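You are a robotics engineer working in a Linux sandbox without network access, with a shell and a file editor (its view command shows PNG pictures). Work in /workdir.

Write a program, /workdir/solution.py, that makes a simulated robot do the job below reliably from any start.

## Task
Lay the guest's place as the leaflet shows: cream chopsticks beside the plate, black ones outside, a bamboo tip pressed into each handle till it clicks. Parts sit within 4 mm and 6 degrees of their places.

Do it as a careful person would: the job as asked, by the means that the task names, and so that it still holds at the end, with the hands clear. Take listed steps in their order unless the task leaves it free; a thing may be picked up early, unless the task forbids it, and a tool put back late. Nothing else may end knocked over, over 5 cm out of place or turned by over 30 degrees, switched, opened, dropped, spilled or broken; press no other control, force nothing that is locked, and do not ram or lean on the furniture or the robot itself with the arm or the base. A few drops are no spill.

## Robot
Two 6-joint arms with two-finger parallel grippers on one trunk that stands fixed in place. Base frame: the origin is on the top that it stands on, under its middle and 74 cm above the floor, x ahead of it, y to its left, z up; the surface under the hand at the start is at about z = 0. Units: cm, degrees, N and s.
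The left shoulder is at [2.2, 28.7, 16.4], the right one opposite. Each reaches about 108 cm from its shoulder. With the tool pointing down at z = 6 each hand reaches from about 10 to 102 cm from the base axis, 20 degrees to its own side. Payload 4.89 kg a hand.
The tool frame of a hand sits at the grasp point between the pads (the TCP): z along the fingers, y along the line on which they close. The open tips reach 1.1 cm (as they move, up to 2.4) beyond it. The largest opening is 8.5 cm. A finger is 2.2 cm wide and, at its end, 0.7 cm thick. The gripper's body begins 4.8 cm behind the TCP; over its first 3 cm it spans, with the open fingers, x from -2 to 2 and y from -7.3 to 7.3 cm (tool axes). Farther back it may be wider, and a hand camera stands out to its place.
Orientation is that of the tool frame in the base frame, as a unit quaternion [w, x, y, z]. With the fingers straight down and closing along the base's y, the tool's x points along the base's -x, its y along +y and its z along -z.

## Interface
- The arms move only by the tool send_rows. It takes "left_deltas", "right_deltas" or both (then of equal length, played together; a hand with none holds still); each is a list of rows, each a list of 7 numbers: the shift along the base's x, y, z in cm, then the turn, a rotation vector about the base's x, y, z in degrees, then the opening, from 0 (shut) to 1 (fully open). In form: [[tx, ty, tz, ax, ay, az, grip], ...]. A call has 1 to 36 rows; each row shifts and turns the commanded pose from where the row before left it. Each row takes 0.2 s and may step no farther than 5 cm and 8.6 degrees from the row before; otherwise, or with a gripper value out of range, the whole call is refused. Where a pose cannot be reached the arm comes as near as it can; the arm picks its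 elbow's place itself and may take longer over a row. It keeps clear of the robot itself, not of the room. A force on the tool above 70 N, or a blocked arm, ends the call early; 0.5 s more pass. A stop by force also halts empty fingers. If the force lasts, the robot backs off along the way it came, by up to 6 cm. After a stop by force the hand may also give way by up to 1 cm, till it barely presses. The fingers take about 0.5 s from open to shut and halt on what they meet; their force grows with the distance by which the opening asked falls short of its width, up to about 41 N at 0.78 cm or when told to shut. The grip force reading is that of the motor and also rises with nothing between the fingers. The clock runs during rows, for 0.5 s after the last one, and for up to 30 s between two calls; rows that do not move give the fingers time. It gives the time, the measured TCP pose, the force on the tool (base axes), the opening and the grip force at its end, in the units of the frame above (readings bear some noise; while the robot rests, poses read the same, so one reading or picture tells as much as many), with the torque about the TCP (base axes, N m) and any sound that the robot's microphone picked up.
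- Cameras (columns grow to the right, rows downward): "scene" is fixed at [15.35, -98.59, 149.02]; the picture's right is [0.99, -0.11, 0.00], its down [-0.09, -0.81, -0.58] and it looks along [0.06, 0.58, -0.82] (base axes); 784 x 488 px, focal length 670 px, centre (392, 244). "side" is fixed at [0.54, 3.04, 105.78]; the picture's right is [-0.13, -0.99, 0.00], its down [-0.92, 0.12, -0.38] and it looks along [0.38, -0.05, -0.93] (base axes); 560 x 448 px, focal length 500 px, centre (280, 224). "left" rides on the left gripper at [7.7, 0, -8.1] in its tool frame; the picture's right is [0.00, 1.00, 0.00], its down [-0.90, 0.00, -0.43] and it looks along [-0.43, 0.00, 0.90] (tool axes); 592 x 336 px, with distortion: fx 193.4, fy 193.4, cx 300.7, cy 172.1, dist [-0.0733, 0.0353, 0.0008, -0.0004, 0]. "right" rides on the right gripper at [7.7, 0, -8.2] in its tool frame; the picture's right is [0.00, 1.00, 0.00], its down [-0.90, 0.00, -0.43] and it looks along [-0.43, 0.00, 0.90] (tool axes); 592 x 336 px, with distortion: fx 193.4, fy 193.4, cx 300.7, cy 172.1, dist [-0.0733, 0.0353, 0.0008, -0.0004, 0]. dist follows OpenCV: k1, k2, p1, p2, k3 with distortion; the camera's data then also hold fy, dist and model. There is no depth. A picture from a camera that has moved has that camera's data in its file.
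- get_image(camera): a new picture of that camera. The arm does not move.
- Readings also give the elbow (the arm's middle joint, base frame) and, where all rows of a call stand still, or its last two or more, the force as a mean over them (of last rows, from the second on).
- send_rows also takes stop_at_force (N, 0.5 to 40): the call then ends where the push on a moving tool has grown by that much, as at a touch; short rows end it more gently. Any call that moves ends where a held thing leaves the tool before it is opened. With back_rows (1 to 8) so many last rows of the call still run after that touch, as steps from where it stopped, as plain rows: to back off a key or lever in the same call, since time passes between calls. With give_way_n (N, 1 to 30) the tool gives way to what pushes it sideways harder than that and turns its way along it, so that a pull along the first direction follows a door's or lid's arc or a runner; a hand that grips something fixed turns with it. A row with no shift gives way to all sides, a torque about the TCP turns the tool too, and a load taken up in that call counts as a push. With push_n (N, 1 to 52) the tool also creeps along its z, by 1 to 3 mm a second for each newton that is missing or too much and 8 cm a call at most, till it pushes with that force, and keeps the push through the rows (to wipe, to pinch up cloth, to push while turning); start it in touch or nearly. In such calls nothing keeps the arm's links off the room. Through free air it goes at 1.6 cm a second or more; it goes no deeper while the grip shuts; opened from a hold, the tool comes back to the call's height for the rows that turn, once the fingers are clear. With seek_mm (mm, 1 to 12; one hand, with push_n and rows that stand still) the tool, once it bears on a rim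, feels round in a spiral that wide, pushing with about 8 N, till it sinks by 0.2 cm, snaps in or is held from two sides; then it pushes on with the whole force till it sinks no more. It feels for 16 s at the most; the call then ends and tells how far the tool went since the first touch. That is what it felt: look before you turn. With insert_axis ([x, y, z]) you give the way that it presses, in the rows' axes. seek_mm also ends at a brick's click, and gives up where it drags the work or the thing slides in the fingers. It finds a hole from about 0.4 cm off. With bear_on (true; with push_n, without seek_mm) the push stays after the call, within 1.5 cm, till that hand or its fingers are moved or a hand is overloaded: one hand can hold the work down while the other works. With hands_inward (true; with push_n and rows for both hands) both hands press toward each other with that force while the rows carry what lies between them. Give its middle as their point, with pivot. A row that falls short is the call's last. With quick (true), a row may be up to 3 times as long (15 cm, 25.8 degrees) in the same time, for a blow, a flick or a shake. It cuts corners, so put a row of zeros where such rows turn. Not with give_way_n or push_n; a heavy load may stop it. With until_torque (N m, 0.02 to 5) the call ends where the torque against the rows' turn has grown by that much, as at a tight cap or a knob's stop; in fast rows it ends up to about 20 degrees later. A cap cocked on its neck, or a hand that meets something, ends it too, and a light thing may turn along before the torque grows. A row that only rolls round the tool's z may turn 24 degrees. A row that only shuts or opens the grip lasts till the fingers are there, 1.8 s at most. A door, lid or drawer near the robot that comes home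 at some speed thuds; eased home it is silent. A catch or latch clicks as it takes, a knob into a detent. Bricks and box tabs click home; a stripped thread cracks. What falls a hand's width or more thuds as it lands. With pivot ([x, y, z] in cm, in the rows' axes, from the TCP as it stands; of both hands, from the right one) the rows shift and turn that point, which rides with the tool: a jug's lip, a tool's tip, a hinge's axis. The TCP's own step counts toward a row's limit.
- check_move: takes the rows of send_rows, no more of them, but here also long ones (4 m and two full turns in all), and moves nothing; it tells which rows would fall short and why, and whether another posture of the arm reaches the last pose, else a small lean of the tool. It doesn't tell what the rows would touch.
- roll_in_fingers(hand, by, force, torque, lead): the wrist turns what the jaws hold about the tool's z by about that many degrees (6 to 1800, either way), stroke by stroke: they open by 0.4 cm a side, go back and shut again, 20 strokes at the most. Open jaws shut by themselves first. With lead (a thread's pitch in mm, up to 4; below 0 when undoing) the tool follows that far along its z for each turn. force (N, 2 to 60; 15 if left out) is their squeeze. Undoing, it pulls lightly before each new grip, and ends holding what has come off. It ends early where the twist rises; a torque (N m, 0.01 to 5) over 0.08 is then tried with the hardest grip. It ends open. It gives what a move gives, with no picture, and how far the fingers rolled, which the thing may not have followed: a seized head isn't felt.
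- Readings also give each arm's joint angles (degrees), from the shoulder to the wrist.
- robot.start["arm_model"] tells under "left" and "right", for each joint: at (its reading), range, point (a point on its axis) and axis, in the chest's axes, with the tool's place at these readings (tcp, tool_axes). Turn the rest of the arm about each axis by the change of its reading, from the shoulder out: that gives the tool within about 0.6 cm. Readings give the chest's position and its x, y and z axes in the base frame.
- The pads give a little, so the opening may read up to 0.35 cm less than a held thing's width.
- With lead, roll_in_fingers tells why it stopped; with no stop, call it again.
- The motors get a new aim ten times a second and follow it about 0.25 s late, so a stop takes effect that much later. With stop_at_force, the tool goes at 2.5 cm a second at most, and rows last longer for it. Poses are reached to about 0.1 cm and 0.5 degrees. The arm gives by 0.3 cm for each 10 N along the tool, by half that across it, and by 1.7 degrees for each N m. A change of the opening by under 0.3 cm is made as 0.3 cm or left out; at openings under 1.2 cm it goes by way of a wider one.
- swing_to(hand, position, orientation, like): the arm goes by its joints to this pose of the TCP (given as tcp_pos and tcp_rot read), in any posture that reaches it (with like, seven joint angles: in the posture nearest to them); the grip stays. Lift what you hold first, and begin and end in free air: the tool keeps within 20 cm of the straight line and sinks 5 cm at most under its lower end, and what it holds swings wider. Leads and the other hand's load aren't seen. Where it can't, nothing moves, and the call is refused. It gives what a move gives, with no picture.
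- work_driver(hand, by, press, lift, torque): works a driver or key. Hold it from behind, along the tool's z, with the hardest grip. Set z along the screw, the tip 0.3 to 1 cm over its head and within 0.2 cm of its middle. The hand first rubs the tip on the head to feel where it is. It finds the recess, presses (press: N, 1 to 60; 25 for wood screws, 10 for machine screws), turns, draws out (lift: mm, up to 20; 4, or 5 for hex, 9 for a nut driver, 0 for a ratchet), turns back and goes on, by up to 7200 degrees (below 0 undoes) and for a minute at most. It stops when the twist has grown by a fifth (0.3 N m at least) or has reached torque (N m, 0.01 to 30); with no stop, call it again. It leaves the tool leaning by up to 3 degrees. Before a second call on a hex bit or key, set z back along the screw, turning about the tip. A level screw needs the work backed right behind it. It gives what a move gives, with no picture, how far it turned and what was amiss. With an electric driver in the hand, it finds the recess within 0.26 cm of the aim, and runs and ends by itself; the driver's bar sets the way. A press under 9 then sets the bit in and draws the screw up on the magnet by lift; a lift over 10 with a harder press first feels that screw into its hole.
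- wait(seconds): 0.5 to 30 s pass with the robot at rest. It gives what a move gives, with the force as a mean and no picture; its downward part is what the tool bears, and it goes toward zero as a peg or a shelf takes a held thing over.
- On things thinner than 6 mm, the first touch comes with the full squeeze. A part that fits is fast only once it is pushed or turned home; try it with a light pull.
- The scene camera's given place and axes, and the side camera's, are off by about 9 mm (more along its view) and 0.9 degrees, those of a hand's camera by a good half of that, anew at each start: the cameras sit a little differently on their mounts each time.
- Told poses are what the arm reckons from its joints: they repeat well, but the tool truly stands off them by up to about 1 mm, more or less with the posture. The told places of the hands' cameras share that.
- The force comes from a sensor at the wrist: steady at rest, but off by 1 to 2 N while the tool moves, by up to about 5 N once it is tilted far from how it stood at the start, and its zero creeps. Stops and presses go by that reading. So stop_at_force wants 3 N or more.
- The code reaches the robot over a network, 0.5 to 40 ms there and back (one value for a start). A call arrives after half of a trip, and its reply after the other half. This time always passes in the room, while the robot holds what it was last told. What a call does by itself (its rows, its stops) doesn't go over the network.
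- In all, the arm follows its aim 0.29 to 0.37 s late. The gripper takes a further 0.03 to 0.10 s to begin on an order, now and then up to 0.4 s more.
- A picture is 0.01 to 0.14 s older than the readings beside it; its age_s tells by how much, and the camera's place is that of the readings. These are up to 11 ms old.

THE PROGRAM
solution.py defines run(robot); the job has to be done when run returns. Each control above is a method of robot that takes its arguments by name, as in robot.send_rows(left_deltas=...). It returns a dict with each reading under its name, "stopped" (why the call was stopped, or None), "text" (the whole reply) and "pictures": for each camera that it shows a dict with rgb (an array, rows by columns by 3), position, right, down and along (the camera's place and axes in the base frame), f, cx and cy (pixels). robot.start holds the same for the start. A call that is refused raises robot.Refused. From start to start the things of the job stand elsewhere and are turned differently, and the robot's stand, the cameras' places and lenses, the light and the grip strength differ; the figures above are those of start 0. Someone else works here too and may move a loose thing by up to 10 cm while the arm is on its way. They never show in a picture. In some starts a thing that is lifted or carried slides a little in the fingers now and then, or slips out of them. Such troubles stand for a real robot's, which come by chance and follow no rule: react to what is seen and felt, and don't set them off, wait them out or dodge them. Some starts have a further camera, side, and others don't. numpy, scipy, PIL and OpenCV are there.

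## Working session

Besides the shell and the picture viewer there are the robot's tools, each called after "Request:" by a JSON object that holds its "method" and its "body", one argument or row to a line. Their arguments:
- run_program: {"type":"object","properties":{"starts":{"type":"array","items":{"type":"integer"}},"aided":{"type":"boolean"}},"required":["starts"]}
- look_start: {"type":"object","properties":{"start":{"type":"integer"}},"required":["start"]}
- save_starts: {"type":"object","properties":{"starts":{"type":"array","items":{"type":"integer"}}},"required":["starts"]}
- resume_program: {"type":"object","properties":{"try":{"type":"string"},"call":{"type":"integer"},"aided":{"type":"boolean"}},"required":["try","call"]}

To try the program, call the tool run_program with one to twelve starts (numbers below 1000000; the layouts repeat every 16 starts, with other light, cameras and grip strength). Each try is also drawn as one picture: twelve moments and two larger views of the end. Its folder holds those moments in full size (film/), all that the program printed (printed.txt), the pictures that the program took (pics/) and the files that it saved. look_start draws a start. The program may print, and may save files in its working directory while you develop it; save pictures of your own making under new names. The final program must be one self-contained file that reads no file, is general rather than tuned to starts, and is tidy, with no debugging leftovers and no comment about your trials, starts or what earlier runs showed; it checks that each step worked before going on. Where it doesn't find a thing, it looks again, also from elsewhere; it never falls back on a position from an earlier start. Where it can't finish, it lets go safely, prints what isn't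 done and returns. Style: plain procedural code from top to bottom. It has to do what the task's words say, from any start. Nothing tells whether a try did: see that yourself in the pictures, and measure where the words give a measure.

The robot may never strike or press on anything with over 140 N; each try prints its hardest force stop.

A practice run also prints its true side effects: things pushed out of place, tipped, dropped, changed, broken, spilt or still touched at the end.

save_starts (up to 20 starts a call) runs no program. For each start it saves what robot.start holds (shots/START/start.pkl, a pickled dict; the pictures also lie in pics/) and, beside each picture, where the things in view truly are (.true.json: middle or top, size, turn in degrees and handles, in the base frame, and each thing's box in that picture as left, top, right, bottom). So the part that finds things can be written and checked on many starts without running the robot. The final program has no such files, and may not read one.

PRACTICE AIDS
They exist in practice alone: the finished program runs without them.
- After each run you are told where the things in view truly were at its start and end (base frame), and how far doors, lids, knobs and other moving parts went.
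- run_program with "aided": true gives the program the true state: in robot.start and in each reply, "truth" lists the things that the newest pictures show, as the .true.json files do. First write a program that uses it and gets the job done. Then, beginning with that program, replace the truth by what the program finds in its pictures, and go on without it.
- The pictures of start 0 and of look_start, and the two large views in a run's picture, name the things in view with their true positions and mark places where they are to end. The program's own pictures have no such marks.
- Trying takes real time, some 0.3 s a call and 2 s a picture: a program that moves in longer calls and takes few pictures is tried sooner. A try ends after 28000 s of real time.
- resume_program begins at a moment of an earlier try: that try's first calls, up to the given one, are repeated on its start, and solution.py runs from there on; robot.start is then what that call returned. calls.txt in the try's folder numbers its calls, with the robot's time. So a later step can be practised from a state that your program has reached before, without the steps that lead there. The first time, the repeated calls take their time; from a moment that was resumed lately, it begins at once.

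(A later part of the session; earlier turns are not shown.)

```bash
cd /workdir; grep -nEi "truth|open\(|imwrite|pickle|np\.save|np\.load|debug|todo|trial|layout|earlier|aided" solution.py; echo "--- prints"; grep -n "print(" solution.py; echo "--- imports"; grep -nE "^(import|from) " solution.py; python3 -m py_compile solution.py && echo compiled; rm -rf __pycache__; for d in runs/060_*; do cmp -s $d/solution.py solution.py || echo "differs $d"; done; sed -n 1,30p solution.py; tail -60 solution.py
```

```text
382:        trial = state + change @ free
383:        errors = [np.sum((project(mounted(view, trial[5:]), to_base(trial[:5], points)) - pixels) * normals, 1)
464:def standing_out(view, kind, place, trials, width):
465:    """For each trial displacement, how clearly the thing's colour ends within the width of its outline, plus how
469:        return np.zeros(len(trials))
470:    pixels = edges.pixels + np.tensordot(trials, edges.rates, 1)
483:        trials = dice.uniform(-1, 1, (int(count * effort), 5)) * slack * share
484:        trials[0] = 0
485:        scores = sum(standing_out(view, kind, place, trials, width) for view in views) - 0.05 * np.hypot(*trials[:, :2].T)
486:        place = displaced(place, *trials[scores.argmax()])
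--- prints
1345:            print(f"Setback: {setback}.")
1348:    print("Not done: " + ", ".join(undone) + "." if undone else "The place is laid.")
--- imports
8:from contextlib import suppress
9:from itertools import islice
10:from types import SimpleNamespace
12:import cv2
13:import numpy as np
14:from scipy import ndimage
15:from scipy.optimize import least_squares
16:from scipy.spatial.transform import Rotation
compiled
"""Lay a guest's place: chopstick rest, handles, bamboo tips, cup and plate, in the leaflet's order.

A hand pose is [x, y, z, yaw, tilt, lean] (cm, degrees). At zero angles the fingers point down, close
along y, and the camera sits behind them, looking towards +x. Tilt turns the hand about the line on
which it closes (its top goes forward), lean turns it sideways.
The place of a thing is [x, y, z, yaw, slope]. Board points are (u, v, height), as the guest sees them.
"""
from contextlib import suppress
from itertools import islice
from types import SimpleNamespace

import cv2
import numpy as np
from scipy import ndimage
from scipy.optimize import least_squares
from scipy.spatial.transform import Rotation

HANDS = ("left", "right")
SIDE = {"left": 1, "right": -1}
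HOME = {"left": np.array([34.0, 35, 35, 0, 0, 0]), "right": np.array([30.0, -62, 30, 0, 0, 0])}
UP = np.array([0.0, 0.0, 1.0])
CAMERA = np.array([7.7, 0.0, -8.15])
JAWS = 8.5
FINGER_REACH = 2.43
FINGER_HALF = 1.1
ARM_BASE = (0.0, 0.0, 16.4, 7.5)

BOARD_TOP = 1.0
BORDER_HALF = (16.36, 13.385)
PLATE_SPOT, PLATE_RING = (-7.76, -4.79), 7.3
            park(job, hand)


# ---------------------------------------------------------------- the job

def new_part(name, kind, goal, mate=None):
    return SimpleNamespace(name=name, kind=kind, goal=goal, mate=mate, place=None, clicked=False, done=False, setbacks=0)


def list_parts():
    """The parts in the leaflet's order, each with its place on the board."""
    handles = [new_part(f"{kind} handle {k + 1}", kind, (u, BUTT_V + 8.3, 1.04, 90, STICK_SLOPE))
               for k, (kind, u) in enumerate(zip(("cream", "cream", "black", "black"), LANES))]
    tips = [new_part(f"tip {k + 1}", "tip", (u, BUTT_V + 8.3 + SEATED, 1.85, 90, STICK_SLOPE), handles[k])
            for k, u in enumerate(LANES)]
    for tip in tips:
        tip.mate.mate = tip
    return [new_part("chopstick rest", "rest", (*REST_SPOT, 0.9, 0, 0)), *handles, *tips,
            new_part("cup", "cup", (*CUP_SPOT, 2.6, 0, 0)), new_part("plate", "plate", (*PLATE_SPOT, 1.2, 0, 0))]


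def work(job):
    """Looks the table over and does what is still to do. True if there was nothing."""
    let_go(job)
    survey(job)
    undone = [part for part in job.parts if not part.done]
    for part in undone:
        try:
            if part.setbacks:
                make_room(job, part)
            if part.kind == "toppled":  # whether it stands now, and where, has to be seen
                return False
            if not part.clicked:
                (join if part.kind == "tip" else lay)(job, part)
        except Setback:
            part.setbacks += 1
            raise
        part.done = True
    return not undone


def run(robot):
    job = SimpleNamespace(robot=robot, reply=robot.start, parts=list_parts(), board=None, covered=set(), fixtures=[], table=None,
                          close_ups=[], heard_click=False, aim={}, grip=dict.fromkeys(HANDS, 1.0), load=dict.fromkeys(HANDS),
                          mount=dict.fromkeys(HANDS, np.zeros(6)), grey=dict.fromkeys(HANDS, np.full(3, 110.0)))
    for hand in HANDS:
        job.aim[hand] = measured_pose(job, hand)
    for hand in HANDS:
        raised = np.r_[job.aim[hand][:2], max(job.aim[hand][2], 35.0), job.aim[hand][3:]]
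        with suppress(Setback):
            go(job, hand, raised, np.r_[38.0, raised[1:]])
    for _ in range(ROUNDS):
        try:
            if work(job):
                break
        except Setback as setback:
            print(f"Setback: {setback}.")
    let_go(job)
    undone = [part.name for part in job.parts if not part.done]
    print("Not done: " + ", ".join(undone) + "." if undone else "The place is laid.")
```

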